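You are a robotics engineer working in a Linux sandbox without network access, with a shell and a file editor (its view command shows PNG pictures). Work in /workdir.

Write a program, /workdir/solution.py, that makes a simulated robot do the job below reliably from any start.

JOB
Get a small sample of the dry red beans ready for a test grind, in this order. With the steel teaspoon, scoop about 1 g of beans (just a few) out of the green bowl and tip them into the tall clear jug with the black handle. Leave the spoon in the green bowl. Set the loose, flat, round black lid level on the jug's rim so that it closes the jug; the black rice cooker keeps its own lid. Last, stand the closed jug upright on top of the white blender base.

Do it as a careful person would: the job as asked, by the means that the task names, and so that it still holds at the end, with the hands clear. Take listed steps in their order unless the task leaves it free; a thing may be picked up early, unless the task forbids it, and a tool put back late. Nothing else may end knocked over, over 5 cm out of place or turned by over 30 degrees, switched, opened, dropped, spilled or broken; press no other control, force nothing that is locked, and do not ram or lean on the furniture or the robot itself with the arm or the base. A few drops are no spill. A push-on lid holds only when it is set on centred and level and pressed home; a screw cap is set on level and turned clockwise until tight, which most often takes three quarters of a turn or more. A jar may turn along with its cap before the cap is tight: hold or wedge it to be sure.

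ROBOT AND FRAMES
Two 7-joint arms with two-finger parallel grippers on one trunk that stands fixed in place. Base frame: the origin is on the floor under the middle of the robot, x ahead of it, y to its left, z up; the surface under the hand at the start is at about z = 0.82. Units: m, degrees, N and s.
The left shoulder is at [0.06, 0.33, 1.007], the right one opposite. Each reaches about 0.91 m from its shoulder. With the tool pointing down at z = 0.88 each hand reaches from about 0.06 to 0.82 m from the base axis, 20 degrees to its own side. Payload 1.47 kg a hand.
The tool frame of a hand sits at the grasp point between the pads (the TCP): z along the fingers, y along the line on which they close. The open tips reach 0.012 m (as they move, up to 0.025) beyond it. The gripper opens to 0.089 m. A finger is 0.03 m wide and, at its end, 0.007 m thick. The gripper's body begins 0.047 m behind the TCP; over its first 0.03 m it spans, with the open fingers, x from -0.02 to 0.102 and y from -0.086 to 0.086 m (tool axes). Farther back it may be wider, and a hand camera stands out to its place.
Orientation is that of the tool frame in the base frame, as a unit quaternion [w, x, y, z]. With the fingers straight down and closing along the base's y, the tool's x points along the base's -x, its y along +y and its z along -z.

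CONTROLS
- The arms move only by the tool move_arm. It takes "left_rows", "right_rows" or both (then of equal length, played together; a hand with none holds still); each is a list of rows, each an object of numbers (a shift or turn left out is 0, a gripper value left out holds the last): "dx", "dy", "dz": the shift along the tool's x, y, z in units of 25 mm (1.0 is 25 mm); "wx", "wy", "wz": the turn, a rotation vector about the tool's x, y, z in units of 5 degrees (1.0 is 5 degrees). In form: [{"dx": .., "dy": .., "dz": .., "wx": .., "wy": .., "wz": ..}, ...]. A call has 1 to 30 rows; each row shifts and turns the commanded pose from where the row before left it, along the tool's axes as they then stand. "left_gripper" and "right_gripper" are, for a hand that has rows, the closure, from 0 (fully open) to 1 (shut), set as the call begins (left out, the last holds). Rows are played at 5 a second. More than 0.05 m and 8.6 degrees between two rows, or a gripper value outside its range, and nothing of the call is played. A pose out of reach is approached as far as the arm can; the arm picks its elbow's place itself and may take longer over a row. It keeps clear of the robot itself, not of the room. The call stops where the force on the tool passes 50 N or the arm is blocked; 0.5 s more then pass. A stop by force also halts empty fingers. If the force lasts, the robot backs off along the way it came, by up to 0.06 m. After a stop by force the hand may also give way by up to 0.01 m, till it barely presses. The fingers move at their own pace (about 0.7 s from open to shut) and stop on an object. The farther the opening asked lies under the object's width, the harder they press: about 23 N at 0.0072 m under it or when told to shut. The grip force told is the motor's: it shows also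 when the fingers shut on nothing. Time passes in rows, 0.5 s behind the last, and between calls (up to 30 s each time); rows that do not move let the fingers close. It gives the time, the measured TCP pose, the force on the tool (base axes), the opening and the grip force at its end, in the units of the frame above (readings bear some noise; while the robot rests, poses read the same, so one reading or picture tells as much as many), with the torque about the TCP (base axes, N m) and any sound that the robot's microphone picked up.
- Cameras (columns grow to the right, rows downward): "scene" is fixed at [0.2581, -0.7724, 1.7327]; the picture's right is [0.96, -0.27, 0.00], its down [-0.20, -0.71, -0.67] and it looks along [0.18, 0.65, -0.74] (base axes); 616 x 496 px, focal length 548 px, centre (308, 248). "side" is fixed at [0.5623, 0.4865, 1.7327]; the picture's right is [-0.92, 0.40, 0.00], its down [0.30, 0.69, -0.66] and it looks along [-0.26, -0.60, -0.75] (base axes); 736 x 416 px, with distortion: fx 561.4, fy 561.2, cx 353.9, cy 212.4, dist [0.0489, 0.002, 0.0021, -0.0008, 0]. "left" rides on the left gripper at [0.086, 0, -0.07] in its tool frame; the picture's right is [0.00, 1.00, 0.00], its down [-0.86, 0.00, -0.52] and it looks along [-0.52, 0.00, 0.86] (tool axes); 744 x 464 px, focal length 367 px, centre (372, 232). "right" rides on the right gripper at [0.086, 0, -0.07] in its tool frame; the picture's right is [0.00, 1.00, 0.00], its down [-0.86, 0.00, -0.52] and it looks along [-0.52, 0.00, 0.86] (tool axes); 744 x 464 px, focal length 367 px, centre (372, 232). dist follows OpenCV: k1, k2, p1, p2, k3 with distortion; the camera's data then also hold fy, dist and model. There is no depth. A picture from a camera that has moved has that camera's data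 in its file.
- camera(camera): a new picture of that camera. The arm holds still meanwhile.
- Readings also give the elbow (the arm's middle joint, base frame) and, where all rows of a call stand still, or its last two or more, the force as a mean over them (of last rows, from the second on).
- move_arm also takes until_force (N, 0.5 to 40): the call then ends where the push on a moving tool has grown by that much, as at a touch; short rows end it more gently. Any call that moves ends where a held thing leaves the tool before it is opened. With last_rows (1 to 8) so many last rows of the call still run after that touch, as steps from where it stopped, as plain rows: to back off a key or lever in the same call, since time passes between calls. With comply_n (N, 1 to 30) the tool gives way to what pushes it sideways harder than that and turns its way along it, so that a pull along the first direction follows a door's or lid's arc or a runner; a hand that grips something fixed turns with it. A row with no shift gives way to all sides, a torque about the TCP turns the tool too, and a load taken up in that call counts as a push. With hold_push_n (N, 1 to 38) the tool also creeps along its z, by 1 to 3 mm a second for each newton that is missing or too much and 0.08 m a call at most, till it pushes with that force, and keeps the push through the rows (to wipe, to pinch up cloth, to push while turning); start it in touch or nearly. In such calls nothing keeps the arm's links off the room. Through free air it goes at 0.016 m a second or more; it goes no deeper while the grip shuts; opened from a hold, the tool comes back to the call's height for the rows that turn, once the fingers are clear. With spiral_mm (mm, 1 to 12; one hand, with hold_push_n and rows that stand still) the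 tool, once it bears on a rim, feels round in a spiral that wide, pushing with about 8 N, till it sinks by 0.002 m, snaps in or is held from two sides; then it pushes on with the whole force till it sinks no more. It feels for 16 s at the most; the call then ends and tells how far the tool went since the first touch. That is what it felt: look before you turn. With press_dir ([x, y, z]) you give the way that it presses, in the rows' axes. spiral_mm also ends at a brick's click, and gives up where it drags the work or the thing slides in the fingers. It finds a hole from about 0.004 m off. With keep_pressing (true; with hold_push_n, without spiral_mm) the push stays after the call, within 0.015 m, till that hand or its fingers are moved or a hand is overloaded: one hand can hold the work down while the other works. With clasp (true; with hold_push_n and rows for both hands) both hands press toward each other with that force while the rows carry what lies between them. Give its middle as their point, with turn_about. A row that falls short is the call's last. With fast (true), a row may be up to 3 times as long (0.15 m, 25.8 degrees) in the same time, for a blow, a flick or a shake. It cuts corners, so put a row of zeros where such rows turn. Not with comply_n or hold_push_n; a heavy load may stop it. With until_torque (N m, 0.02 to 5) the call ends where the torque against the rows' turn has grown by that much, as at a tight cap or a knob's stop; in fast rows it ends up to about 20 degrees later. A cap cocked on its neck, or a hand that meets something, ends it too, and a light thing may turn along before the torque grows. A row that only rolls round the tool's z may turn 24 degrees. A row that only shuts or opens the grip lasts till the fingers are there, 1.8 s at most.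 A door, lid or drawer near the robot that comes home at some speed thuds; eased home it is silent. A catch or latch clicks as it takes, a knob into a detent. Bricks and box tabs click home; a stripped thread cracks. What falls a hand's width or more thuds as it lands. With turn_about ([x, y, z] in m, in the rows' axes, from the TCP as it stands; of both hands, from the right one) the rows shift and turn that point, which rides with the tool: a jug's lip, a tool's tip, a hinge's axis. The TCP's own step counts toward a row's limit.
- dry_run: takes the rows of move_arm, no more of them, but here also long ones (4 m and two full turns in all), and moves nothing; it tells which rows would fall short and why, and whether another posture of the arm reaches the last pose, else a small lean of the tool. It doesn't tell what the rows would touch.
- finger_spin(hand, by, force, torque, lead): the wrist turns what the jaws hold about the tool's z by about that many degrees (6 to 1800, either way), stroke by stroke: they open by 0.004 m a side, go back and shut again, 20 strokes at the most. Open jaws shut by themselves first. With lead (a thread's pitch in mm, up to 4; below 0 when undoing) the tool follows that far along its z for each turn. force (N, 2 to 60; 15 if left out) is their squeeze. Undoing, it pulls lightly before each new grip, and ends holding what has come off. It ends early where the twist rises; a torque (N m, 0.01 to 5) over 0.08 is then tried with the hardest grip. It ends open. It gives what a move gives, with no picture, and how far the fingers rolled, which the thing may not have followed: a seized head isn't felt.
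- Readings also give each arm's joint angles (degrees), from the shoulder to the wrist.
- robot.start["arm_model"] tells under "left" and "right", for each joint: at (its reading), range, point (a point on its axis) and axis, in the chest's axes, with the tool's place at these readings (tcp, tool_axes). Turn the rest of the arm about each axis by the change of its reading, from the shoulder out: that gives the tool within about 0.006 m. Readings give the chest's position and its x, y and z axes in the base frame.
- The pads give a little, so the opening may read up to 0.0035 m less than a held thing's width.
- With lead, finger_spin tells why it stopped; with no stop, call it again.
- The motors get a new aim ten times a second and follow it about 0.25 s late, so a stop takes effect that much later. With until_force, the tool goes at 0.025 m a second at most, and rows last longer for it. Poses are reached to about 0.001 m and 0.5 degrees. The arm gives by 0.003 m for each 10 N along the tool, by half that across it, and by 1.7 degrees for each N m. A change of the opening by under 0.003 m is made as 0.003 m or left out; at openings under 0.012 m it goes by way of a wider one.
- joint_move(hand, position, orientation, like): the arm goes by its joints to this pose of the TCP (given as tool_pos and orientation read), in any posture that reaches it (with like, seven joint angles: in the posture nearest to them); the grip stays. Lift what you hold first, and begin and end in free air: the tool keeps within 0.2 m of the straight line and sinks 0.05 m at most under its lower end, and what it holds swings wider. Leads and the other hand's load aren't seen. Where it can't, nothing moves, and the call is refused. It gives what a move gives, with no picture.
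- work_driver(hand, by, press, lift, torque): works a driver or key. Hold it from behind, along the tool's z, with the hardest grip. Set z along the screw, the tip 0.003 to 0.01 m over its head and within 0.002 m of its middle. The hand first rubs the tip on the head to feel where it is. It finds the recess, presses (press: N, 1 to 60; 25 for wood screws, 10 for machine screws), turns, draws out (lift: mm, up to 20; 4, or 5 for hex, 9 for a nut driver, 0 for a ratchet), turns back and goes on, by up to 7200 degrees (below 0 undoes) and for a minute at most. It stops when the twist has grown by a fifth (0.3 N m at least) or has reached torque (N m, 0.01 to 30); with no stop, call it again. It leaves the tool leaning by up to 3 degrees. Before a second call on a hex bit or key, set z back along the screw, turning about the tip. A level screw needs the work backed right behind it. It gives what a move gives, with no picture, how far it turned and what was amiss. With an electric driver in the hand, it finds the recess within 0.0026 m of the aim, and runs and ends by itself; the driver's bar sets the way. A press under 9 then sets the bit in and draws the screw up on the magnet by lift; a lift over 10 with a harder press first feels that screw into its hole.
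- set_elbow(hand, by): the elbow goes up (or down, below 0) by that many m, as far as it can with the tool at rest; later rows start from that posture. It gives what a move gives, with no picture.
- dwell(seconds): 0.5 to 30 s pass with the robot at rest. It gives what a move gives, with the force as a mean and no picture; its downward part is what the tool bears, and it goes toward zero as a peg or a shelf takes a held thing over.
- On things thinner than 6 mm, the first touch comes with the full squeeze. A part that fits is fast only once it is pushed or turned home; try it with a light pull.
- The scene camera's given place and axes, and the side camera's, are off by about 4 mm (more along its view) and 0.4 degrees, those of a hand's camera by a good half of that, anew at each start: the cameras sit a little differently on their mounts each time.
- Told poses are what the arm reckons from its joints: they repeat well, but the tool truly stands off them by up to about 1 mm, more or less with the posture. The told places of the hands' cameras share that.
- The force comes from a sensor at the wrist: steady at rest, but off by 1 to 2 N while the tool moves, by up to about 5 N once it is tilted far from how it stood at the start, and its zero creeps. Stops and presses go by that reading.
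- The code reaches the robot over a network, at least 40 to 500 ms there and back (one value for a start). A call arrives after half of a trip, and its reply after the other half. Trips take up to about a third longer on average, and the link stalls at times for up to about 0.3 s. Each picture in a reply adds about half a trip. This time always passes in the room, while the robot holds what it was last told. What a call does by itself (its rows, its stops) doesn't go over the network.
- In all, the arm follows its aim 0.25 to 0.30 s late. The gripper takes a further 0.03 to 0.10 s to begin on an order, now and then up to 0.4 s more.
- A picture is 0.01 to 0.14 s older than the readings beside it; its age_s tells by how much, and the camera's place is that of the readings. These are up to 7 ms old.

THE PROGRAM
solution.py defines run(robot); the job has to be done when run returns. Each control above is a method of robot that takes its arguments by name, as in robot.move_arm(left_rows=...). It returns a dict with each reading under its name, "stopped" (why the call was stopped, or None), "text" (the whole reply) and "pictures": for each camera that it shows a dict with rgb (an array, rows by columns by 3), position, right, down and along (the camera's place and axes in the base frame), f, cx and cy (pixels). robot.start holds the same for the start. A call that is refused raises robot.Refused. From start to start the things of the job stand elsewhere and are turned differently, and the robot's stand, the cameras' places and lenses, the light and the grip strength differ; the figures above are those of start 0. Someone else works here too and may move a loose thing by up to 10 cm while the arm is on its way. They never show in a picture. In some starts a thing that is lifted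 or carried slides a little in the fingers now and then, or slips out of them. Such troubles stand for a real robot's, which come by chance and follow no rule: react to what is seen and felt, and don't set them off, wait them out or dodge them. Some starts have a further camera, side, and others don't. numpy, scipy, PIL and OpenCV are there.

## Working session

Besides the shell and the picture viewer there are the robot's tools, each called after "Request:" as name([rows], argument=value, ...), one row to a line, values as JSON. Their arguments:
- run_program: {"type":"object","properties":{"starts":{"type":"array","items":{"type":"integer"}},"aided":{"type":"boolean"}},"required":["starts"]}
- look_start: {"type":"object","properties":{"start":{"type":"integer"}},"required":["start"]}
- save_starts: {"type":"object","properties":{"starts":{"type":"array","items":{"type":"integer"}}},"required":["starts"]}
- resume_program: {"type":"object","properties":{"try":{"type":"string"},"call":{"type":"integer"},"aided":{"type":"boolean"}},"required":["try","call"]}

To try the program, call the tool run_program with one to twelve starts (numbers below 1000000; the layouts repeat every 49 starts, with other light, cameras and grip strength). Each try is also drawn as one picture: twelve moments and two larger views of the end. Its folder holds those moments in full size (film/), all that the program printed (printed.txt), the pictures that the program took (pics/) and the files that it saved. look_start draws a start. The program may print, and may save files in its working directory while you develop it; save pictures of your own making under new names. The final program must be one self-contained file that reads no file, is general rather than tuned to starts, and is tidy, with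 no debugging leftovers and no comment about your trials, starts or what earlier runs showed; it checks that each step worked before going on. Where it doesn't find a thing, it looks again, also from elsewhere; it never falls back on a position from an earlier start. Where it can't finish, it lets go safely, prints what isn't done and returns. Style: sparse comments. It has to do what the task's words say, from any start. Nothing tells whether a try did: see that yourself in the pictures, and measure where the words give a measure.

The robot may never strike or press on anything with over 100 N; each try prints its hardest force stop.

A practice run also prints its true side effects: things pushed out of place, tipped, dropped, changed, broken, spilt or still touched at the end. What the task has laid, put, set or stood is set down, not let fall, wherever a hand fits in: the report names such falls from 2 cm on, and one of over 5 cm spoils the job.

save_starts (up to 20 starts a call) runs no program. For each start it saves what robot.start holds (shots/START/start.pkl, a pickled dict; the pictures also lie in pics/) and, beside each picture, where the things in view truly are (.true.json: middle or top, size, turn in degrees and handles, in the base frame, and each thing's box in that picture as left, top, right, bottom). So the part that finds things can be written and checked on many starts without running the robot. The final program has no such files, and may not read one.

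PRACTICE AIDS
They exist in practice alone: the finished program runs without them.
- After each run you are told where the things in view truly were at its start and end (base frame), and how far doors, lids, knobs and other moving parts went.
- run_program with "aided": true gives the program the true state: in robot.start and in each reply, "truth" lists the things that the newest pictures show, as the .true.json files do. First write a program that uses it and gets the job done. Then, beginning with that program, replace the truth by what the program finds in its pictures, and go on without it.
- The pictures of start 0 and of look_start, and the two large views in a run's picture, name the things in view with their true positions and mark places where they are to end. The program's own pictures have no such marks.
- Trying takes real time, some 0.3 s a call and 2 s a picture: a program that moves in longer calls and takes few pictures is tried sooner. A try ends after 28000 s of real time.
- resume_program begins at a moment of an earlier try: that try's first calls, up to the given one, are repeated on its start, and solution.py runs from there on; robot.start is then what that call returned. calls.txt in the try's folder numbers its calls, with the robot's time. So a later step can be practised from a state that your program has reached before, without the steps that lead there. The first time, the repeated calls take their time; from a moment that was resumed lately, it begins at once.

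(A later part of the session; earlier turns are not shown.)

```bash
cd /workdir; cat src/a_geom.py src/b_plan.py
```

```text
"""Spoon a few beans into the blender jug, close the jug and stand it on the blender base."""
import functools

import cv2
import numpy as np
from scipy import ndimage
from scipy.optimize import least_squares
from scipy.spatial.transform import Rotation

HANDS = ("left", "right")
UP = np.array([0.0, 0.0, 1.0])
TABLE = 0.82
CUPBOARD_DEPTH, CUPBOARD_UNDERSIDE = 0.32, 1.42
SAFE_HEIGHT = TABLE + 0.27
CAMERA_AT, CAMERA_TILT = np.array([0.086, 0.0, -0.07]), 31.1
CAMERA_AXES = np.array([[0.0, -0.8563, -0.5165], [1.0, 0.0, 0.0], [0.0, -0.5165, 0.8563]])

# Sizes in m. Round things are rings of (radius, height); the spoon is (length, half width, height) as it lies.
BOWL_R, BOWL_H = 0.0695, 0.0607
BOWL_SHAPE = [(0.036, 0.0), (0.057, 0.02), (0.062, 0.03), (0.065, 0.04), (BOWL_R, BOWL_H)]
JUGS, JUG_R, JUG_H = ("jug", "closed jug"), 0.069, 0.205
RIM, CONE, COLLAR = (0.0683, JUG_H), (0.029, 0.028), (0.05, 0.0)
HANDLE_R, HANDLE_BAR, HANDLE_GRIP = 0.108, 0.0081, np.array([0.108, 0.0, 0.133])
HANDLE_LINE = [(0.078, 0.182), (0.095, 0.18), (0.105, 0.173), (HANDLE_R, 0.162), (HANDLE_R, 0.105), (0.103, 0.093), (0.075, 0.079)]
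JUG_POSTS = [(0, JUG_R, 0.1, JUG_H), (0, 0.06, 0, 0.1), (HANDLE_R, 0.009, 0.085, 0.188), (0.078, 0.01, 0.068, 0.191), (0.094, 0.01, 0.075, 0.191)]
LID_R, LID_H, KNOB_R, LID_SEAT = 0.0733, 0.039, 0.026, 0.193
LID_SHAPE = [(LID_R, 0.013), (LID_R, 0.0205), (KNOB_R, LID_H)]
BASE_R, BASE_H, DRIVE = 0.085, 0.150, (0.014, 0.15)
BASE_SHAPE = [(0.0843, 0.012), (0.082, 0.06), (0.065, 0.14), (0.055, BASE_H)]
SPOON_SHAPE = [(-0.069, 0.002, 0.004), (-0.065, 0.0045, 0.003), (-0.05, 0.0048, 0.002), (-0.02, 0.0036, 0.006), (0.018, 0.0021, 0.0115),
               (0.024, 0.0028, 0.0115), (0.028, 0.008, 0.0105), (0.035, 0.0128, 0.009), (0.044, 0.0145, 0.0085),
               (0.054, 0.013, 0.0085), (0.063, 0.009, 0.0085), (0.069, 0.003, 0.0085)]
SPOON_TIP, SPOON_HOLLOW, SPOON_PINCH = np.array([[0.069, 0.0, 0.0075], [0.048, 0.0, 0.0085], [-0.01, 0.0, 0.0074]])
SPOON_STEM = np.array([0.99, 0.0, 0.143])
BEAN = np.array([0.012, 0.0066])
MUGS, MUG_R, MUG_H = ("yellow", "blue", "red"), 0.039, 0.095
MUG_HANDLE = [(0.048, 0.078), (0.068, 0.072), (0.073, 0.055), (0.066, 0.035), (0.048, 0.025)]
COOKER_R, COOKER_H = 0.12, 0.20
COOKER_SHAPE = [(COOKER_R, 0.015), (COOKER_R, 0.185)]


class Trouble(Exception):
    """A step did not work out."""


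class Blocked(Trouble):
    """As things stand, a step has no clear way."""


# ---------------------------------------------------------------- geometry

def unit(v):
    v = np.asarray(v, float)
    return v / np.linalg.norm(v)


def turn(axis, degrees):
    return Rotation.from_rotvec(unit(axis) * np.radians(degrees)).as_matrix()


def heading(degrees):
    a = np.radians(degrees)
    return np.stack([np.cos(a), np.sin(a), np.zeros_like(a)], -1)


def bearing(v):
    return float(np.degrees(np.arctan2(v[1], v[0])))


def wrap(degrees):
    return (degrees + 180) % 360 - 180


def at(xy, height):
    return np.array([xy[0], xy[1], TABLE + height])


def attitude(yaw, pitch=0.0, roll=0.0):
    """Axes with x toward yaw, dipped by pitch and rolled about itself."""
    return turn(UP, yaw) @ turn([0, 1, 0], pitch) @ turn([1, 0, 0], roll)


def pointing(yaw, lean=0.0):
    """Fingers down, the camera on the side of yaw, the fingers swung by lean toward yaw."""
    return attitude(yaw, -lean) @ np.diag([1.0, -1.0, -1.0])


def viewpoint(eye, target):
    """The tool's pose that has its camera at the eye, looking at the target."""
    back = eye - target
    r = pointing(bearing(back), CAMERA_TILT - np.degrees(np.arctan2(np.hypot(*back[:2]), back[2])))
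    return eye - r @ CAMERA_AT, r


def tilt(pose):
    return float(np.degrees(np.arccos(min(pose[1][2, 2], 1.0))))


def angle_between(a, b):
    return float(np.degrees(Rotation.from_matrix(a.T @ b).magnitude()))


def subdivide(poses, step, degrees):
    out = [poses[0]]
    for (p0, r0), (p1, r1) in zip(poses, poses[1:]):
        w = Rotation.from_matrix(r0.T @ r1).as_rotvec()
        n = int(max(np.linalg.norm(p1 - p0) / step, np.degrees(np.linalg.norm(w)) / degrees) - 1e-6) + 1
        out += [(p0 + t * (p1 - p0), r0 @ Rotation.from_rotvec(t * w).as_matrix()) for t in np.arange(1, n + 1) / n]
    return out


def finger_tip(opening):
    return 0.025 - 1.65 * opening ** 2


def compose(a, b):
    return a[0] + a[1] @ b[0], a[1] @ b[1]


def inverse(pose):
    return -pose[1].T @ pose[0], pose[1].T


def moved_balls(pose, balls):
    balls = np.asarray(balls)
    return np.c_[pose[0] + balls[:, :3] @ pose[1].T, balls[:, 3]]


def raised(pose, height):
    return pose[0] + height * UP, pose[1]


def backed(pose, distance):
    return pose[0] - distance * pose[1][:, 2], pose[1]


# ---------------------------------------------------------------- arm model and collisions

class Chain:
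    """Kinematics of one arm, for many postures at once."""

    def __init__(self, model, chest):
        self.zero = np.radians(model["at"])
        self.low, self.high = np.radians(model["range"]).T
        self.low[5] = 0.0  # a wrist bent back brings the camera near the forearm
        self.points = np.array(model["point"]) + chest
        self.axes = np.array([unit(a) for a in model["axis"]])
        self.cross = np.array([np.cross(np.eye(3), a) for a in self.axes])
        self.tcp = np.array(model["tcp"]) + chest
        self.tool = Rotation.from_matrix(np.array(model["tool_axes"]).T).as_matrix()

    def forward(self, q):
        n = len(q)
        rot, shift = np.tile(np.eye(3), (n, 1, 1)), np.zeros((n, 3))
        points, axes = np.empty((n, 7, 3)), np.empty((n, 7, 3))
        for i, k in enumerate(self.cross):
            points[:, i], axes[:, i] = rot @ self.points[i] + shift, rot @ self.axes[i]
            a = (q[:, i] - self.zero[i])[:, None, None]
            rot = rot @ (np.eye(3) + np.sin(a) * k + (1 - np.cos(a)) * (k @ k))
            shift = points[:, i] - rot @ self.points[i]
        return rot @ self.tcp + shift, rot @ self.tool, points, axes

    def solve(self, q, pose, steps):
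        """Least-motion steps toward a pose, as the arm itself takes them."""
        for _ in range(steps):
            tcp, rot, points, axes = self.forward(q)
            miss = np.c_[pose[0] - tcp, 0.3 * Rotation.from_matrix(pose[1] @ rot.transpose(0, 2, 1)).as_rotvec()]
            jac = np.concatenate([np.cross(axes, tcp[:, None] - points), 0.3 * axes], 2)
            dq = (jac @ np.linalg.solve(jac.transpose(0, 2, 1) @ jac + 1e-5 * np.eye(6), miss[..., None]))[..., 0]
            q = np.clip(q + dq / np.maximum(1, np.abs(dq).max(1, keepdims=True) / 0.4), self.low, self.high)
        return q, np.linalg.norm(miss, axis=1)

    def balls(self, q):
        """Balls round the links (4 of the upper arm, 3 of the elbow, 8 of forearm and wrist), and the tool's pose."""
        tcp, rot, points, axes = self.forward(q)
        shoulder, upper, elbow, wrist = points[:, 0], points[:, 2], points[:, 3], points[:, 4]
        fore = wrist + axes[:, 4] * np.sum((elbow - wrist) * axes[:, 4], 1, keepdims=True)
        centres = [shoulder + t * (upper - shoulder) for t in (0.0, 0.3, 0.6, 0.9)]
        centres += [elbow + 0.04 * axes[:, 3], elbow - 0.04 * axes[:, 3], fore]
        centres += [fore + t * (wrist - fore) for t in (0.25, 0.5, 0.75, 1.0)]
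        centres += [wrist + 0.055 * axes[:, 5], wrist - 0.055 * axes[:, 5]]
        centres += [tcp - d * rot[:, :, 2] for d in (0.255, 0.21)]
        radii = [0.085, 0.075, 0.06, 0.055, 0.06, 0.06, 0.06, 0.055, 0.06, 0.07, 0.05, 0.042, 0.042, 0.045, 0.043]
        return np.stack(centres, 1), np.array(radii), tcp, rot


def hand_balls(opening):
    """Rows of x, y, z, radius in the tool frame; the first FINGER_BALLS are the fingers."""
    tip = 0.016 - 1.4 * opening ** 2
    sides = (-1, 1)
    balls = [(x, s * (opening / 2 + 0.006), tip - d, 0.008) for s in sides for x in (-0.008, 0.008) for d in (0, 0.016, 0.032)]
    for s in sides:
        balls += [(0, s * (0.02 + 0.5 * opening), -0.03 - 0.2 * opening, 0.015),
                  (0, s * (0.04 + 0.39 * opening), -0.047 - 0.25 * opening, 0.015),
                  (0.012, s * 0.04, -0.061, 0.014), (-0.012, s * 0.04, -0.061, 0.014),
                  (0, s * 0.025, -0.075, 0.029), (0, s * 0.022, -0.105, 0.033), (0, s * 0.013, -0.135, 0.038)]
    balls += [(0, 0, -0.074, 0.029), (-0.042, 0, -0.103, 0.026), (0.094, 0, -0.085, 0.022),
              (0.066, 0, -0.106, 0.011), (0.048, 0, -0.12, 0.012), (0, 0, -0.168, 0.052)]
    return np.array(balls)


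FINGER_BALLS = 12
AMPLE = 0.7


def post_gap(centres, radii, posts):
    """Least distance from each set of balls to upright cylinders."""
    if not len(posts):
        return np.ones(centres.shape[:-2])
    posts = np.asarray(posts, np.float32)
    c = centres[..., None, :].astype(np.float32)
    out = np.hypot(c[..., 0] - posts[:, 0], c[..., 1] - posts[:, 1]) - posts[:, 2]
    over = np.maximum(c[..., 2] - posts[:, 4], posts[:, 3] - c[..., 2])
    gap = np.hypot(np.maximum(out, 0), np.maximum(over, 0)) + np.minimum(np.maximum(out, over), 0)
    return (gap.min(-1) - radii).min(-1)


def cupboard_gap(centres, radii, wall):
    ahead, under = wall - CUPBOARD_DEPTH - centres[..., 0], CUPBOARD_UNDERSIDE - centres[..., 2]
    gap = np.hypot(np.maximum(ahead, 0), np.maximum(under, 0)) + np.minimum(np.maximum(ahead, under), 0)
    return (gap - radii).min(-1)


def ball_gap(a, ra, b, rb):
    square = np.sum(a * a, -1)[..., :, None] + np.sum(b * b, -1)[..., None, :] - 2 * a @ np.swapaxes(b, -1, -2)
    return (np.sqrt(np.maximum(square, 0)) - ra[:, None] - rb).min((-1, -2))


def placed(balls, tcp, rot):
    return tcp[:, None] + balls[:, :3] @ rot.transpose(0, 2, 1)


class Planner:
    """Judges and finds postures and ways for one arm. Scores are margins: 1 is ample, under 0 a collision."""

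    STAND = [[0.06, 0.33, 0.065, 0.7, 1.0], [0.06, -0.33, 0.065, 0.7, 1.0], [-0.02, 0.0, 0.035, 0.7, 2.0]]

    def __init__(self, chain, counter, other, opening, load, touch):
        self.chain, self.other, self.wall = chain, (other[:, :3], other[:, 3]), counter.wall
        things = counter.posts()
        self.posts = [p for posts in things.values() for p in posts]
        self.untouched = [p for name, posts in things.items() if name not in touch for p in posts]
        self.hand = hand_balls(opening)
        self.tips = np.r_[self.hand[:FINGER_BALLS], load]
        self.hand = self.hand[FINGER_BALLS:]
        self.on_table = "table" in touch

    def hand_gap(self, tcp, rot):
        body, tips = placed(self.hand, tcp, rot), placed(self.tips, tcp, rot)
        gaps = [post_gap(body, self.hand[:, 3], self.posts), post_gap(tips, self.tips[:, 3], self.untouched),
                (body[..., 2] - self.hand[:, 3]).min(-1) - TABLE]
        if not self.on_table:
            gaps.append((tips[..., 2] - self.tips[:, 3]).min(-1) - TABLE)
        return np.min(gaps, 0)

    def hand_clearance(self, poses):
        poses = subdivide(poses, 0.015, 6)
        return float(self.hand_gap(np.array([p for p, _ in poses]), np.array([r for _, r in poses])).min())

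    def arm_score(self, q):
        centres, radii, tcp, rot = self.chain.balls(q)
        coarse = np.r_[self.hand[[-1, -4, -5, -6]], [[0, 0, -0.09, 0.06], [0, 0, -0.04, 0.06]], self.tips[::3]]
        unladen = len(radii) + 6 + FINGER_BALLS // 3
        hand = placed(coarse, tcp, rot)
        far, far_r = np.concatenate([centres[:, 8:], hand], 1), np.r_[radii[8:], coarse[:, 3]]
        every, every_r = np.concatenate([centres, hand], 1), np.r_[radii, coarse[:, 3]]
        room = np.min([post_gap(centres[:, 2:], radii[2:], self.posts), cupboard_gap(every, every_r, self.wall),
                       (self.wall - 0.02 - every[..., 0] - every_r)[:, :unladen].min(-1),
                       (centres[:, 4:10, 2] - radii[4:10]).min(-1) - 0.96,
                       (centres[:, 10:, 2] - radii[10:]).min(-1) - TABLE - 0.02], 0)
        robot = np.min([post_gap(far, far_r, self.STAND), post_gap(centres[:, 2:8], radii[2:8], self.STAND[2:]),
                        ball_gap(far, far_r, centres[:, :3], radii[:3]) + 0.01,
                        ball_gap(hand, coarse[:, 3], centres[:, 3:9], radii[3:9]) + 0.01,
                        ball_gap(every, every_r, *self.other) - 0.02], 0)
        limits = np.degrees(np.minimum(q - self.chain.low, self.chain.high - q)).min(1)
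        return np.min([room / 0.04, robot / 0.04, (limits - 4) / 16], 0)

    def follow(self, q, poses):
        """Postures after following poses by rows, and the worst score on the way."""
        worst = np.minimum(self.arm_score(q), 1.0)
        q = q.copy()
        for pose in subdivide(poses, 0.04, 9)[1:]:
            live = np.flatnonzero(worst > -1)
            if not len(live):
                break
            after, miss = self.chain.solve(q[live], pose, 4)
            jerk = np.degrees(np.abs(after - q[live])).max(1)
            worst[live] = np.min([worst[live], self.arm_score(after), (32 - jerk) / 12, 1.1 - miss / 0.001], 0)
            q[live] = after
        return q, worst

    def postures(self, pose, now, count=60):
        rng = np.random.default_rng(0)
        seeds = rng.uniform([-30, -60, -60, 30, -120, -20, -170], [120, 60, 60, 150, 120, 160, 170], (count, 7))
        q, miss = self.chain.solve(np.r_[[now], np.radians(seeds)], pose, 24)
        q = q[miss < 5e-4]
        return q[self.arm_score(q) > 0] if len(q) else q

    def line_score(self, a, b, samples=16):
        """Score of straight joint moves from postures a to postures b."""
        a, b = np.broadcast_arrays(np.atleast_2d(a), np.atleast_2d(b))
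        t = np.linspace(0, 1, samples)[:, None]
        q = (a[:, None] + t * (b - a)[:, None]).reshape(-1, 7)
        tcp, rot = self.chain.forward(q)[:2]
        score = np.minimum(self.arm_score(q), self.hand_gap(tcp, rot) / 0.04).reshape(-1, samples)
        # an end that is already tight may be left or reached, as long as the way only gets freer
        allowed = np.minimum(score[:, :1] + 3 * t.T, score[:, -1:] + 3 * (1 - t.T))
        score = np.where(score >= allowed - 0.02, np.maximum(score, 0.6), score)
        tcp = tcp.reshape(-1, samples, 3)
        stray = np.linalg.norm(tcp - tcp[:, :1] - t * (tcp[:, -1:] - tcp[:, :1]), axis=2).max(1)
        sag = np.minimum(tcp[:, 0, 2], tcp[:, -1, 2]) - tcp[..., 2].min(1)
        return np.min([score.min(1), 0.5 + (0.17 - stray) / 0.02, 0.5 + (0.035 - sag) / 0.01], 0)

    def route(self, start, goal, refused):
        """Postures to pass on the way to goal, not beginning with one that was refused; or None."""
        fresh = lambda q: all(np.abs(q - old).max() > 0.3 for old in refused)
        if fresh(goal) and self.line_score(start, goal, 40)[0] >= 0.5:
            return [goal]
        rng = np.random.default_rng(len(refused))
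        length = lambda a, b: np.abs(a - b).max(-1) + 0.3 * np.abs(a - b).mean(-1)
        for spread in (0.25, 0.5, 0.8):
            via = start + rng.uniform(0.1, 0.9, (400, 1)) * (goal - start) + rng.normal(0, spread, (400, 7))
            via = np.clip(via, self.chain.low, self.chain.high)
            tcp, rot = self.chain.forward(via)[:2]
            via = via[(self.arm_score(via) > 0.7) & (self.hand_gap(tcp, rot) > 0.05) & (tcp[:, 2] < 1.45)][:120]
            if not len(via):
                continue
            first, last = via[self.line_score(start, via) >= 0.5], via[self.line_score(via, goal) >= 0.5]
            first = list(filter(fresh, first))
            ways = [[v] for v in first if (v == last).all(1).any()]
            ways += [[a, b] for a in first[:15] for b in last[:15]]
            ways.sort(key=lambda w: len(w) * 0.7 + sum(map(length, [start] + w, w + [goal])))
            for way in ways[:80]:
                if self.line_score([start] + way, way + [goal], 40).min() >= 0.45:
                    return way + [goal]
        return None


def follow_legs(legs, q):
    """The worst score of each posture over legs, which are pairs of a planner and poses."""
    worst = np.ones(len(q))
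    for planner, poses in legs:
        live = worst > -1
        if live.any():
            q = q.copy()
            q[live], scores = planner.follow(q[live], poses)
            worst[live] = np.minimum(worst[live], scores)
    return worst


def best_posture(legs, now, spoilt=()):
    """The posture at the first pose from which the legs are best followed, and its score."""
    room = min(planner.hand_clearance(poses) for planner, poses in legs) / 0.015
    q = legs[0][0].postures(legs[0][1][0], now) if room > 0 else []
    q = np.array([one for one in q if all(np.abs(one - old).max() > 0.15 for old in spoilt)])
    if not len(q):
        return None, -1.0
    worst = follow_legs(legs, q)
    best = np.argmax(np.minimum(worst, 0.8) - 0.06 * np.abs(q - now).max(1) - 0.05 * np.abs(q[:, 2]) + (worst > 0))
    return q[best], min(room, float(worst[best]))


def best_of(options, rate, what, least=0.0):
    """From pairs of a penalty and an option, the option whose score less its penalty is highest."""
    best, best_score = None, -np.inf
    for penalty, option in sorted(options, key=lambda pair: pair[0]):
        if AMPLE - penalty <= best_score:
            break
        score = min(rate(*option), AMPLE)
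        if score > least and score - penalty > best_score:
            best, best_score = option, score - penalty
    if best is None:
        raise Blocked(f"no clear way to {what}")
    SAY('   best', what, best, round(best_score, 2))  #DEV
    return best
```

```bash
cd /workdir; cat src/f_rig.py src/g_ways.py
```

```text
# ---------------------------------------------------------------- the robot

def ring_of_balls(radius, height, size, count):
    return [[*(radius * out[:2]), height, size] for out in heading(np.arange(count) * 360.0 / count)]


JUG_BALLS = ring_of_balls(0.038, 0.013, 0.013, 10) + [(0, 0, 0.06, 0.056), (0, 0, 0.11, 0.064), (0, 0, 0.16, 0.07)]
LOADS = {"spoon": [(0.057, 0, 0.007, 0.011), (0.041, 0, 0.008, 0.014), (0.02, 0, 0.011, 0.005), (-0.03, 0, 0.005, 0.006), (-0.062, 0, 0.003, 0.006)],
         "lid": ring_of_balls(0.061, 0.013, 0.013, 20) + ring_of_balls(0.037, 0.016, 0.016, 10),
         **dict.fromkeys(JUGS, JUG_BALLS + ring_of_balls(0.058, JUG_H, 0.017, 14))}
WIDTHS = {"spoon": (0.0045, 0.0105), "lid": (0.046, 0.056), **dict.fromkeys(JUGS, (0.012, 0.028))}
JAWS = {"spoon": 0.02, "lid": 0.075, **dict.fromkeys(JUGS, 0.032)}


def other(hand):
    return HANDS[hand == "left"]


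class Rig:
    """The robot's controls, its last readings and what it knows of the counter."""

    def __init__(self, robot):
        self.robot, self.state = robot, robot.start
        chest = np.array(robot.start["chest position"])
        self.chains = {hand: Chain(robot.start["arm_model"][hand], chest) for hand in HANDS}
        self.counter = Counter()
        self.offsets = {hand: np.zeros(3) for hand in HANDS}
        self.parked = {}
        self.holder = self.held = self.in_hand = None
        self.keep_level, self.empty_force = False, np.zeros(3)

    def call(self, control, **arguments):
        try:
            reply = getattr(self.robot, control)(**arguments)
        except self.robot.Refused as why:
            raise Trouble(f"{control} was refused ({why})") from None
        if "left_tool_pos" in reply:
            self.state = reply
        LOG(self, control, arguments, reply)  #DEV
        return reply

    def pose(self, hand):
        w, x, y, z = self.state[hand + "_orientation"]
        return np.array(self.state[hand + "_tool_pos"]), Rotation.from_quat([x, y, z, w]).as_matrix()

    def joints(self, hand):
        return np.radians(self.state[hand + "_joint angles"])

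    def opening(self, hand):
        return self.state[hand + "_gripper_width"]

    def arm_balls(self, hand, q):
        centres, radii, tcp, rot = self.chains[hand].balls(q[None])
        return np.r_[np.c_[centres[0], radii], moved_balls((tcp[0], rot[0]), hand_balls(self.opening(hand)))]

    def picture(self, hand, data=None):
        balls = {"arm": self.arm_balls(other(hand), self.joints(other(hand)))}
        if self.held:
            balls[self.held] = moved_balls(self.held_pose(), LOADS[self.held])
        data = data or self.call("camera", camera=hand)["pictures"][hand]
        return Picture(data, self.opening(hand), self.offsets[hand], balls)

    def look(self, hand):
        """Bring the counter up to date from both hands' cameras; returns this hand's picture."""
        picture = self.picture(hand)
        self.counter.update(picture)
        self.counter.update(self.picture(other(hand)))
        return picture

    def held_pose(self):
        return compose(self.pose(self.holder), self.in_hand)

    def holding(self):
        return self.opening(self.holder) > 0.0015

    def holding_well(self):
        least, most = WIDTHS[self.held]
        return least < self.opening(self.holder) < most

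    def planner(self, hand, touch=(), opening=None, load=None, ahead=False):
        """Load is a thing's name and pose in the hand; ahead reckons with the other arm as parked."""
        if load is None and hand == self.holder:
            load = self.held, self.in_hand
        balls = moved_balls(load[1], LOADS[load[0]]) if load else np.zeros((0, 4))
        rest = self.arm_balls(other(hand), self.parked[other(hand)] if ahead else self.joints(other(hand)))
        return Planner(self.chains[hand], self.counter, rest, self.opening(hand) if opening is None else opening, balls, touch)

    def move(self, hand, poses, step=0.04, degrees=8.0, **options):
        """Follow poses by rows; returns why it stopped, if it did."""
        poses = subdivide([self.pose(hand)] + list(poses), step, degrees)
        rows = []
        for (p0, r0), (p1, r1) in zip(poses, poses[1:]):
            values = np.r_[r0.T @ (p1 - p0) / 0.025, Rotation.from_matrix(r0.T @ r1).as_rotvec(degrees=True) / 5]
            rows.append(dict(zip(("dx", "dy", "dz", "wx", "wy", "wz"), values.tolist())))
        for part in np.array_split(np.arange(len(rows)), (len(rows) + 29) // 30):
            stopped = self.call("move_arm", **{hand + "_rows": [rows[i] for i in part]}, **options)["stopped"]
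            (p, r), goal = self.pose(hand), poses[part[-1] + 1]
            if stopped or np.linalg.norm(p - goal[0]) > 0.012 or angle_between(r, goal[1]) > 4:
                return stopped or "out of reach"
        return None

    def go(self, hand, *poses, **options):
        stopped = self.move(hand, poses, **options)
        if stopped:
            raise Trouble(f"the {hand} hand did not get where it should ({stopped})")

    def creep(self, hand, *poses):
        self.go(hand, *poses, step=0.01, degrees=4, until_force=4)

    def touch(self, hand, shift, force, step=0.002):
        """Move straight until something is felt; returns whether it was."""
        p, r = self.pose(hand)
        return bool(self.move(hand, [(p + shift, r)], step=step, until_force=force))

    def grip(self, hand, opening):
        closure = float(np.clip(1 - opening / 0.089, 0, 1))
        self.call("move_arm", **{hand + "_rows": [{"dx": 0.0}], hand + "_gripper": closure})
        return self.opening(hand)

    def feel(self, hand):
        """The steady force on the tool."""
        return np.array(self.call("dwell", seconds=0.6)[hand + "_mean force"])

    def swing(self, hand, q):
        """Go by the joints toward a posture; returns False if the robot will not."""
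        tcp, rot = self.chains[hand].forward(q[None])[:2]
        x, y, z, w = Rotation.from_matrix(rot[0]).as_quat().tolist()
        try:
            reply = self.call("joint_move", hand=hand, position=tcp[0].tolist(), orientation=[w, x, y, z], like=np.degrees(q).tolist())
        except Trouble:
            SAY('   refused', np.degrees(q).round())  #DEV
            return False
        if reply["stopped"]:
            raise Trouble(f"the {hand} arm was stopped ({reply['stopped']})")
        return True

    def travel(self, hand, legs):
        """Bring the hand through free air to the first pose of the legs, in a posture from which it can follow them."""
        first, refused, spoilt = legs[0][1][0], [], []
        for _ in range(8):
            free, now = self.planner(hand), self.joints(hand)
            goal, score = best_posture(legs, now, spoilt)
            if score <= 0:
                raise Trouble(f"the {hand} arm finds no clear posture")
            direct = [self.pose(hand), first]
            if free.hand_clearance(direct) >= min(0.03, free.hand_clearance(direct[:1]), free.hand_clearance(direct[1:])) - 0.002:
                there, worst = free.follow(now[None], direct)
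                if worst[0] >= min(0.5, score - 0.1, free.arm_score(now[None])[0] - 0.05) and follow_legs(legs, there)[0] >= min(0.5, 0.7 * score):
                    return self.go(hand, first, step=0.048, degrees=8.4)
            way = None if hand == self.holder and self.keep_level else free.route(now, goal, refused)
            if way is None:
                raise Trouble(f"the {hand} arm finds no clear way")
            for q in way:
                if not self.swing(hand, q):
                    refused.append(q)
                    break
                refused = []
                if np.abs(self.joints(hand) - q).max() > 0.25:
                    break
            else:
                if follow_legs(legs, self.joints(hand)[None])[0] >= min(0.3, 0.5 * score):
                    return
                spoilt.append(goal)
        raise Trouble(f"the {hand} arm did not take the posture asked")

    def withdraw(self, hand):
        """Lift the hand out from among the things, by the freest way."""
        p, r = self.pose(hand)
        planner, now = self.planner(hand, ("table",)), self.joints(hand)[None]
        if p[2] > SAFE_HEIGHT - 0.015 and planner.hand_clearance([(p, r)]) > 0.02:
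            return
        asides = [0.02 * UP, -0.04 * r[:, 2], -0.09 * r[:, 2]] + [0.05 * out + 0.02 * UP for out in heading(np.arange(0, 360, 45))]
        ways = [[(q, r), (np.r_[q[:2], max(SAFE_HEIGHT, q[2] + 0.01)], r)] for q in p + np.array(asides)]

        def freedom(way):
            poses = subdivide([(p, r)] + way, 0.01, 8)
            gaps = planner.hand_gap(np.array([q for q, _ in poses]), np.array([r] * len(poses)))
            return np.minimum(gaps - 0.015, 0).sum() + 0.1 * min(planner.follow(now, [(p, r)] + way)[1][0], 0.3)

        self.go(hand, *max(ways, key=freedom), step=0.015, until_force=8)

    def park(self, hand, watched=None):
        """Wait at the side, watching a point or else the middle of the counter."""
        side = 1 if hand == "left" else -1
        pose = viewpoint(np.array([0.224, 0.567 * side, 1.27]), np.array([0.422, 0.194 * side, TABLE]) if watched is None else watched)
        p, r = self.pose(hand)
        if np.linalg.norm(p - pose[0]) > 0.02 or angle_between(r, pose[1]) > 8:
            self.withdraw(hand)
            self.travel(hand, [(self.planner(hand), [pose])])
        if watched is None:
            self.parked[hand] = self.joints(hand)


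# ---------------------------------------------------------------- ways of the hand and of what it holds

STROKE = [(-0.012, 0.02), (0.0, 0.0065), (0.02, 0.0065), (0.033, 0.0075), (0.04, 0.015), (0.044, 0.024), (0.046, 0.035), (0.046, 0.05), (0.045, 0.085)]
YAWS = range(-180, 180, 30)
TIPPINGS = [(yaw, *angles) for yaw in YAWS for angles in ((35, 85), (35, -85), (72, 0))]


def spoon_descent(spoon, lean, slant, along=0.002, around=0):
    """The way down to the grip on the handle; the camera is on the side of the spoon's bowl unless turned around."""
    p, r = spoon
    yaw = bearing(r[:, 0]) + around
    tool = pointing(yaw, lean)
    grip = p + along * r[:, 0] + 0.015 * abs(np.sin(np.radians(lean))) * UP - 0.025 * tool[:, 2]
    back = -np.tan(np.radians(slant)) * heading(yaw)
    return [(grip + h * UP + np.clip(h - 0.014, 0, 0.066) * back, tool) for h in (SAFE_HEIGHT - grip[2], 0.15, 0.08, 0.014, 0.0)]


def squared(in_hand):
    """The spoon as the pads leave it: midway between them and in line with them."""
    x, y = unit(in_hand[1][:, 0] * [1, 0, 1]), np.array([0, np.sign(in_hand[1][1, 1]), 0])
    r = np.c_[x, y, np.cross(x, y)]
    return (in_hand[0] + in_hand[1] @ SPOON_PINCH) * [1, 0, 1] - r @ SPOON_PINCH, r


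def spoon_at(centre, yaw, ahead, height, pitch=None):
    """The spoon with its tip ahead of a centre; without a pitch, as flat as the bowl's rim lets it."""
    if pitch is None:
        run, rise = ahead + 0.066, BOWL_H - height
        pitch = max(0.0, np.degrees(np.arctan2(rise, run) + np.arcsin(0.009 / np.hypot(rise, run))))
    r = attitude(yaw, pitch)
    return at(centre, height) + ahead * heading(yaw) - r @ SPOON_TIP, r


def into_bowl(bowl, yaw):
    return [spoon_at(bowl, yaw, -0.012, height, 46) for height in (0.22, 0.15, 0.08)]


def scoop(bowl, yaw):
    """Through the beans and up the wall; then tilted back, so that beans at the tip roll into the hollow."""
    return [spoon_at(bowl, yaw, *point) for point in STROKE] + [spoon_at(bowl, yaw, 0.04, 0.115, pitch) for pitch in (-22, -8)]


def spoon_over(centre, height, *angles):
    r = attitude(*angles)
    return at(centre, height) - r @ SPOON_HOLLOW, r


def tipping(centre, rim, yaw, pitch, roll):
    """From level over a vessel to tipped out in its mouth, and back."""
    low = rim + 0.025 * abs(np.sin(np.radians(roll)))
    level = spoon_over(centre, max(rim, BOWL_H) + 0.05, yaw, -8, 0)
    return [level, spoon_over(centre, max(rim, BOWL_H) + 0.025, yaw, 0.3 * pitch, 0.3 * roll), spoon_over(centre, low + 0.005, yaw, pitch, roll), level]


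def laying(bowl, yaw):
    return [spoon_at(bowl, yaw, -0.008, 0.02, 46), spoon_at(bowl, yaw, 0.005, 0.008, 45), spoon_at(bowl, yaw, 0.03, 0.008, 33)]


def lid_descent(lid, yaw, lean):
    tool = pointing(yaw, lean)
    slope = np.sin(np.radians(lean))
    grip = lid[0] + (0.0275 + 0.015 * abs(slope)) * UP + 0.015 * slope * heading(yaw) - 0.0205 * tool[:, 2]
    return [(grip + h * UP, tool) for h in (SAFE_HEIGHT - grip[2], 0.13, 0.05, 0.0)]


def jug_descent(jug, side, swing, dip):
    """The way to the handle's upright bar: from the side, so that the pads bear the jug's weight without letting it swing."""
    p, r = jug
    tool = pointing(bearing(r[:, 0]) + side * (90 + swing), 90 - dip)
    grip = p + r @ HANDLE_GRIP - 0.004 * tool[:, 2], tool
    far = backed(grip, 0.1)
    return [raised(far, max(SAFE_HEIGHT + 0.02 - far[0][2], 0.02)), far, backed(grip, 0.055), grip]


def carrying(start, goal, height, turned):
    """A thing lifted from where it is and brought level over a place, its foot at that height."""
    yaw = bearing(start[1][:, 0])
    return [start, (at(start[0], height), attitude(yaw)), (at(goal, height), attitude(yaw + turned))]


def gripping(in_hand, poses):
    """The tool's poses that put a held thing in these poses."""
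    return [compose(pose, inverse(in_hand)) for pose in poses]
```

```bash
cd /workdir; cat src/h_hands.py
```

```text
# ---------------------------------------------------------------- finding, taking and putting down

class Hands(Rig):
    """What all steps of the job share."""

    def __init__(self, robot):
        super().__init__(robot)
        self.setbacks, self.tried, self.views = 0, [], []
        self.pinched, self.slip, self.unseen = None, np.zeros(3), 0
        self.first_pictures = [self.picture(hand, robot.start["pictures"][hand]) for hand in HANDS]
        self.counter.measure_wall(self.first_pictures)

    def where(self, name):
        return self.counter.poses[name]

    def progress(self):
        self.setbacks, self.tried = 0, []

    def choose(self, options, rate, what, least=0.0):
        """The best option; one that keeps ending in setbacks gives way to the next."""
        option = best_of([(penalty + 0.15 * self.tried.count((what, option)), option) for penalty, option in options], rate, what, least)
        if self.setbacks:
            self.tried.append((what, option))
        return option

    def rate(self, hand, legs):
        return best_posture(legs, self.joints(hand))[1]

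    def rate_from_here(self, hand, legs):
        room = min(planner.hand_clearance(poses) for planner, poses in legs) / 0.015
        return room if room <= 0 else min(room, follow_legs(legs, self.joints(hand)[None])[0])

    def survey(self):
        for hand in HANDS:
            self.park(hand)
        pictures = [self.picture(hand) for hand in HANDS]
        for hand, *both in zip(HANDS, self.first_pictures, pictures):
            offsets, found = zip(*map(camera_offset, both))
            self.offsets[hand] = np.average(offsets, 0, np.array(found) ** 4 + 1e-9) * (max(found) > 0.5)
            for picture in both:
                picture.correct(self.offsets[hand])
        for name in ("bowl", "jug", "lid", "base", "cooker", *MUGS, "spoon"):
            self.counter.discover(name, self.first_pictures + pictures)
        self.counter.missing |= {"bowl", "jug", "lid", "base", "spoon"} - self.counter.poses.keys()
        for picture in pictures:
            self.counter.update(picture)
        self.find_missing()

    def look_at(self, target):
        """A closer look with a free hand, from a side not tried lately."""
        eye = lambda yaw, away: at(target + away * heading(yaw), 0.47)
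        legs = lambda hand, *side: [(self.planner(hand, ahead=not self.held), [viewpoint(eye(*side), target)])]
        stale = lambda spot: sum(max(0.0, 0.5 - 2 * np.linalg.norm(spot - old)) for old in self.views[-5:])
        options = [(stale(eye(yaw, away)) + abs(away - 0.2) + 0.3 * np.linalg.norm(eye(yaw, away) - self.pose(hand)[0]), (hand, yaw, away))
                   for hand in HANDS if hand != self.holder for yaw in YAWS for away in (0.1, 0.2, 0.32)]
        hand, *side = self.choose(options, lambda hand, *side: self.rate(hand, legs(hand, *side)), "look closer", 0.4)
        self.views.append(eye(*side))
        if not self.held:
            self.park(other(hand))
        self.withdraw(hand)
        self.travel(hand, legs(hand, *side))
        picture = self.picture(hand)
        self.counter.update(picture)
        return picture

    def find_missing(self):
        """Look from one place after another until all is found again."""
        counter = self.counter
        around = [at((counter.wall - back, y), 0) for back, y in ((0.45, 0.15), (0.45, -0.15), (0.25, 0.0), (0.35, 0.35), (0.35, -0.35))]
        for attempt in range(10):
            if not counter.missing:
                return
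            name = min(counter.missing)
            if attempt < 2:
                picture = self.picture(HANDS[attempt])
                counter.update(picture)
            else:
                picture = self.look_at(self.where(name)[0] if name in counter.poses and attempt < 5 else around[attempt % 5])
            for name in sorted(counter.missing):
                counter.discover(name, [picture])
        if counter.missing:
            raise Trouble("cannot find the " + " and the ".join(sorted(counter.missing)))

    def check_way(self, hand, poses, touch, name=None, was=None):
        """Look, and make sure that the way is clear and that the thing aimed at is still about where it was."""
        picture = self.look(hand)
        if self.counter.missing:
            raise Trouble(f"the {min(self.counter.missing)} is not where it was")
        if name:
            p, r = self.where(name)
            if np.linalg.norm(p - was[0]) > 0.02 or (name in ("spoon", *JUGS) and angle_between(r, was[1]) > 10):
                raise Trouble(f"the {name} has moved")
        if self.planner(hand, touch).hand_clearance([self.pose(hand)] + poses()) < -0.003:
            raise Trouble("something stands in the way")
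        return picture

    def confirm(self, name):
        if name not in self.counter.sighted:
            self.counter.missing.add(name)
            raise Trouble(f"the {name} does not show")

    def close_in(self, hand, name, way, touch):
        """Follow a way toward a thing stage by stage, aiming anew after each look."""
        was = self.where(name)
        for stage in range(1, len(way())):
            if stage < 3:
                self.counter.sighted.clear()
            self.check_way(hand, lambda: way()[stage:], touch, name, was)
            if stage == len(way()) - 1:
                self.confirm(name)
            self.creep(hand, way()[stage])

    def lifting(self, name, height):
        """The way of a thing off where it stands, first edging away from neighbours that may overhang it."""
        p, r = pose = self.where(name)
        shifts = np.concatenate([reach * heading(np.arange(0, 360, 30)) for reach in (0, 0.02, 0.04)])
        column = np.concatenate([moved_balls(raised(pose, h), LOADS[name]) for h in np.arange(0.02, 0.22, 0.04)])
        gaps = post_gap(column[:, :3] + shifts[:, None], column[:, 3], self.counter.posts_but(name))
        p = p + shifts[np.argmax(np.minimum(gaps, 0.012) - 0.1 * np.linalg.norm(shifts, axis=1))]
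        return [pose, raised(pose, 0.015), (p + 0.02 * UP, r), (p + height * UP, r)]

    def take_hold(self, hand, name):
        """Shut the fingers on a thing; returns the picture of it in the hand."""
        self.grip(hand, 0)
        picture = self.picture(hand)
        self.holder, self.held, self.in_hand = hand, name, compose(inverse(picture.tool), self.counter.forget(name))
        if not self.holding_well():
            self.lose_hold()
            raise Trouble(f"the fingers missed the {name}")
        return picture

    def check_hold(self):
        if not self.holding_well():
            raise Trouble(f"the {self.held} is not in the fingers as it should be")

    def let_go(self):
        hand, name, pose = self.holder, self.held, self.held_pose()
        self.holder = self.held = self.pinched = None
        self.keep_level = False
        self.grip(hand, JAWS[name] + 0.004 * (name != "lid"))
        return pose

    def lose_hold(self):
        name, (p, r) = self.held, self.let_go()
        on_base = name in JUGS and np.linalg.norm((p - self.where("base")[0])[:2]) < 0.05
        self.counter.expect(name, at(p, BASE_H * on_base), bearing(r[:, 0]), 0.1)
        self.counter.missing.add(name)

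    def bring(self, poses, **options):
        self.go(self.holder, *gripping(self.in_hand, poses), **options)

    def see_held(self, picture=None):
        """Measure how the thing sits in the fingers."""
        if not self.holding():
            raise Trouble(f"the {self.held} has slipped out")
        pictures = [picture or self.picture(self.holder)]
        tool = pictures[0].tool
        if self.held == "spoon":
            slip = spoon_slip(pictures[0], compose(tool, self.pinched)) if self.pinched else None
            self.unseen = self.unseen + 1 if slip is None else 0
            if slip is not None:
                self.slip, self.in_hand = slip, compose(self.pinched, [part[0] for part in slipped(slip[None])])
                HELD(self, compose(tool, self.in_hand), 1, 1)  #DEV
            return
        if self.held == "lid":
            settings = (0.004, 0.002, 0.004, 0.03, 0.05, 0), (0.012, 0.008, 0.004, 0.002, 0.001), None, LID_H * UP
        else:
            pictures.append(self.picture(other(self.holder)))  # only the other hand can see the jug sag
            settings = ((0.002, 0.002, 0.005, 0.08, 0.1, 0.1), (0.02, 0.012, 0.007, 0.004, 0.002, 0.001),
                        functools.partial(self.counter.screens, self.held), HANDLE_GRIP)
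        pose, found, in_sight = fit(EDGES[self.held], compose(tool, self.in_hand), pictures, *settings)
        HELD(self, pose, found, in_sight)  #DEV
        if found > 0.45:
            self.in_hand = compose(inverse(tool), pose)

    def lower(self, force):
        """Lower what is held, giving way sideways, until what is under it pushes back with that force."""
        hand = self.holder
        free = self.feel(hand)
        self.touch(hand, -0.04 * UP, 2)
        for _ in range(25):
            push = self.feel(hand) - free
            if not self.holding():
                raise Trouble(f"the {self.held} has slipped out")
            if push[2] > force:
                return
            p, r = self.pose(hand)
            self.go(hand, (p + np.r_[np.clip(0.0003 * push[:2], -0.002, 0.002), -0.001], r))
        raise Trouble(f"the {self.held} met nothing to stand on")

    def release(self):
        """Open the fingers, give way to the thing if it leans on one, and back out; returns its pose."""
        hand, name = self.holder, self.held
        pose = self.let_go()
        for _ in range(6 if name in JUGS else 0):
            p, r = self.pose(hand)
            push = r[:, 1] @ self.feel(hand) - self.empty_force[1]
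            SAY('   push', round(push, 1))  #DEV
            if abs(push) < 1.2:
                break
            self.go(hand, (p + 0.003 * np.sign(push) * r[:, 1], r))
        self.go(hand, backed(self.pose(hand), 0.08 if name in JUGS else 0.05), step=0.01)
        return pose

    def set_down(self, place, yaw):
        """From over a place, stand what is held on it and let go."""
        hand, name = self.holder, self.held
        for height in (0.03, 0.015):
            self.see_held()
            self.creep(hand, *gripping(self.in_hand, [(place + height * UP, attitude(yaw))]))
        self.lower(12 if name in JUGS else 1.5)
        p, r = self.release()
        self.counter.expect(name, np.r_[p[:2], place[2]], bearing(r[:, 0]), 0.02)
        self.counter.sighted.clear()
        self.look(hand)

    def carrying_legs(self, hand, load, start, place, height, turned):
        """With a load carried level from a pose to a place at a height, set down there and left."""
        (name, in_hand), jaws = load, JAWS[load[0]]
        over = gripping(in_hand, carrying(start, place, height, turned))
        seat = raised(over[-1], place[2] - TABLE - height)
        under = ("table", "base") if place[2] > TABLE else ("table",)
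        return [(self.planner(hand, (name, "table"), jaws, load, True), over), (self.planner(hand, (name, *under), jaws, load, True), [over[-1], seat]),
                (self.planner(hand, (name, "table"), jaws, (), True), [seat, backed(seat, 0.08)])]

    def put_aside(self, drawback=lambda pose: 0.0, suits=lambda pose: AMPLE):
        """Set what is held down on a free part of the counter that suits."""
        hand, name, now, counter = self.holder, self.held, self.held_pose(), self.counter
        yaw, size = bearing(now[1][:, 0]), 0.05 if name == "spoon" else 0.08
        spots = [now[0][:2]] + [(counter.wall - back, y) for back in (0.56, 0.5, 0.44, 0.38) for y in np.arange(-0.3, 0.35, 0.05)]
        heights = (max(now[0][2] - TABLE, 0.04), 0.12, 0.25) if self.keep_level else (JUG_H + 0.03,)
        laid = lambda x, y, turned: (at((x, y), 0), attitude(yaw + turned))
        options = [(0.3 * np.linalg.norm(now[0][:2] - (x, y)) + 3 * max(size + 0.07 - room, 0) + 2 * max(counter.wall - 0.48 - x, 0) + abs(turned) / 2000
                    + height / 2 + drawback(laid(x, y, turned)), (x, y, turned, height)) for x, y in spots if x > counter.wall - 0.58
                   if (room := counter.room_at(at((x, y), 0.02))) > size for turned in range(-135, 181, 45) for height in heights]

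        def legs(x, y, turned, height):
            return self.carrying_legs(hand, (name, self.in_hand), now, at((x, y), 0), height, turned)[not self.keep_level:]

        def rate(*how):
            score = (self.rate_from_here if self.keep_level else self.rate)(hand, legs(*how))
            return score if score <= 0 else min(score, suits(laid(*how[:3])))

        how = self.choose(options, rate, f"put the {name} down")
        place = laid(*how[:3])[0]
        self.park(other(hand), place + 0.15 * UP)
        if self.keep_level:
            self.go(hand, *legs(*how)[0][1][1:], step=0.015, degrees=3)
        else:
            self.travel(hand, legs(*how))
        self.check_way(hand, lambda: legs(*how)[-2][1], ("table",))
        self.set_down(place, yaw + how[2])
        self.withdraw(hand)
        self.look(hand)
        self.confirm(name)
```

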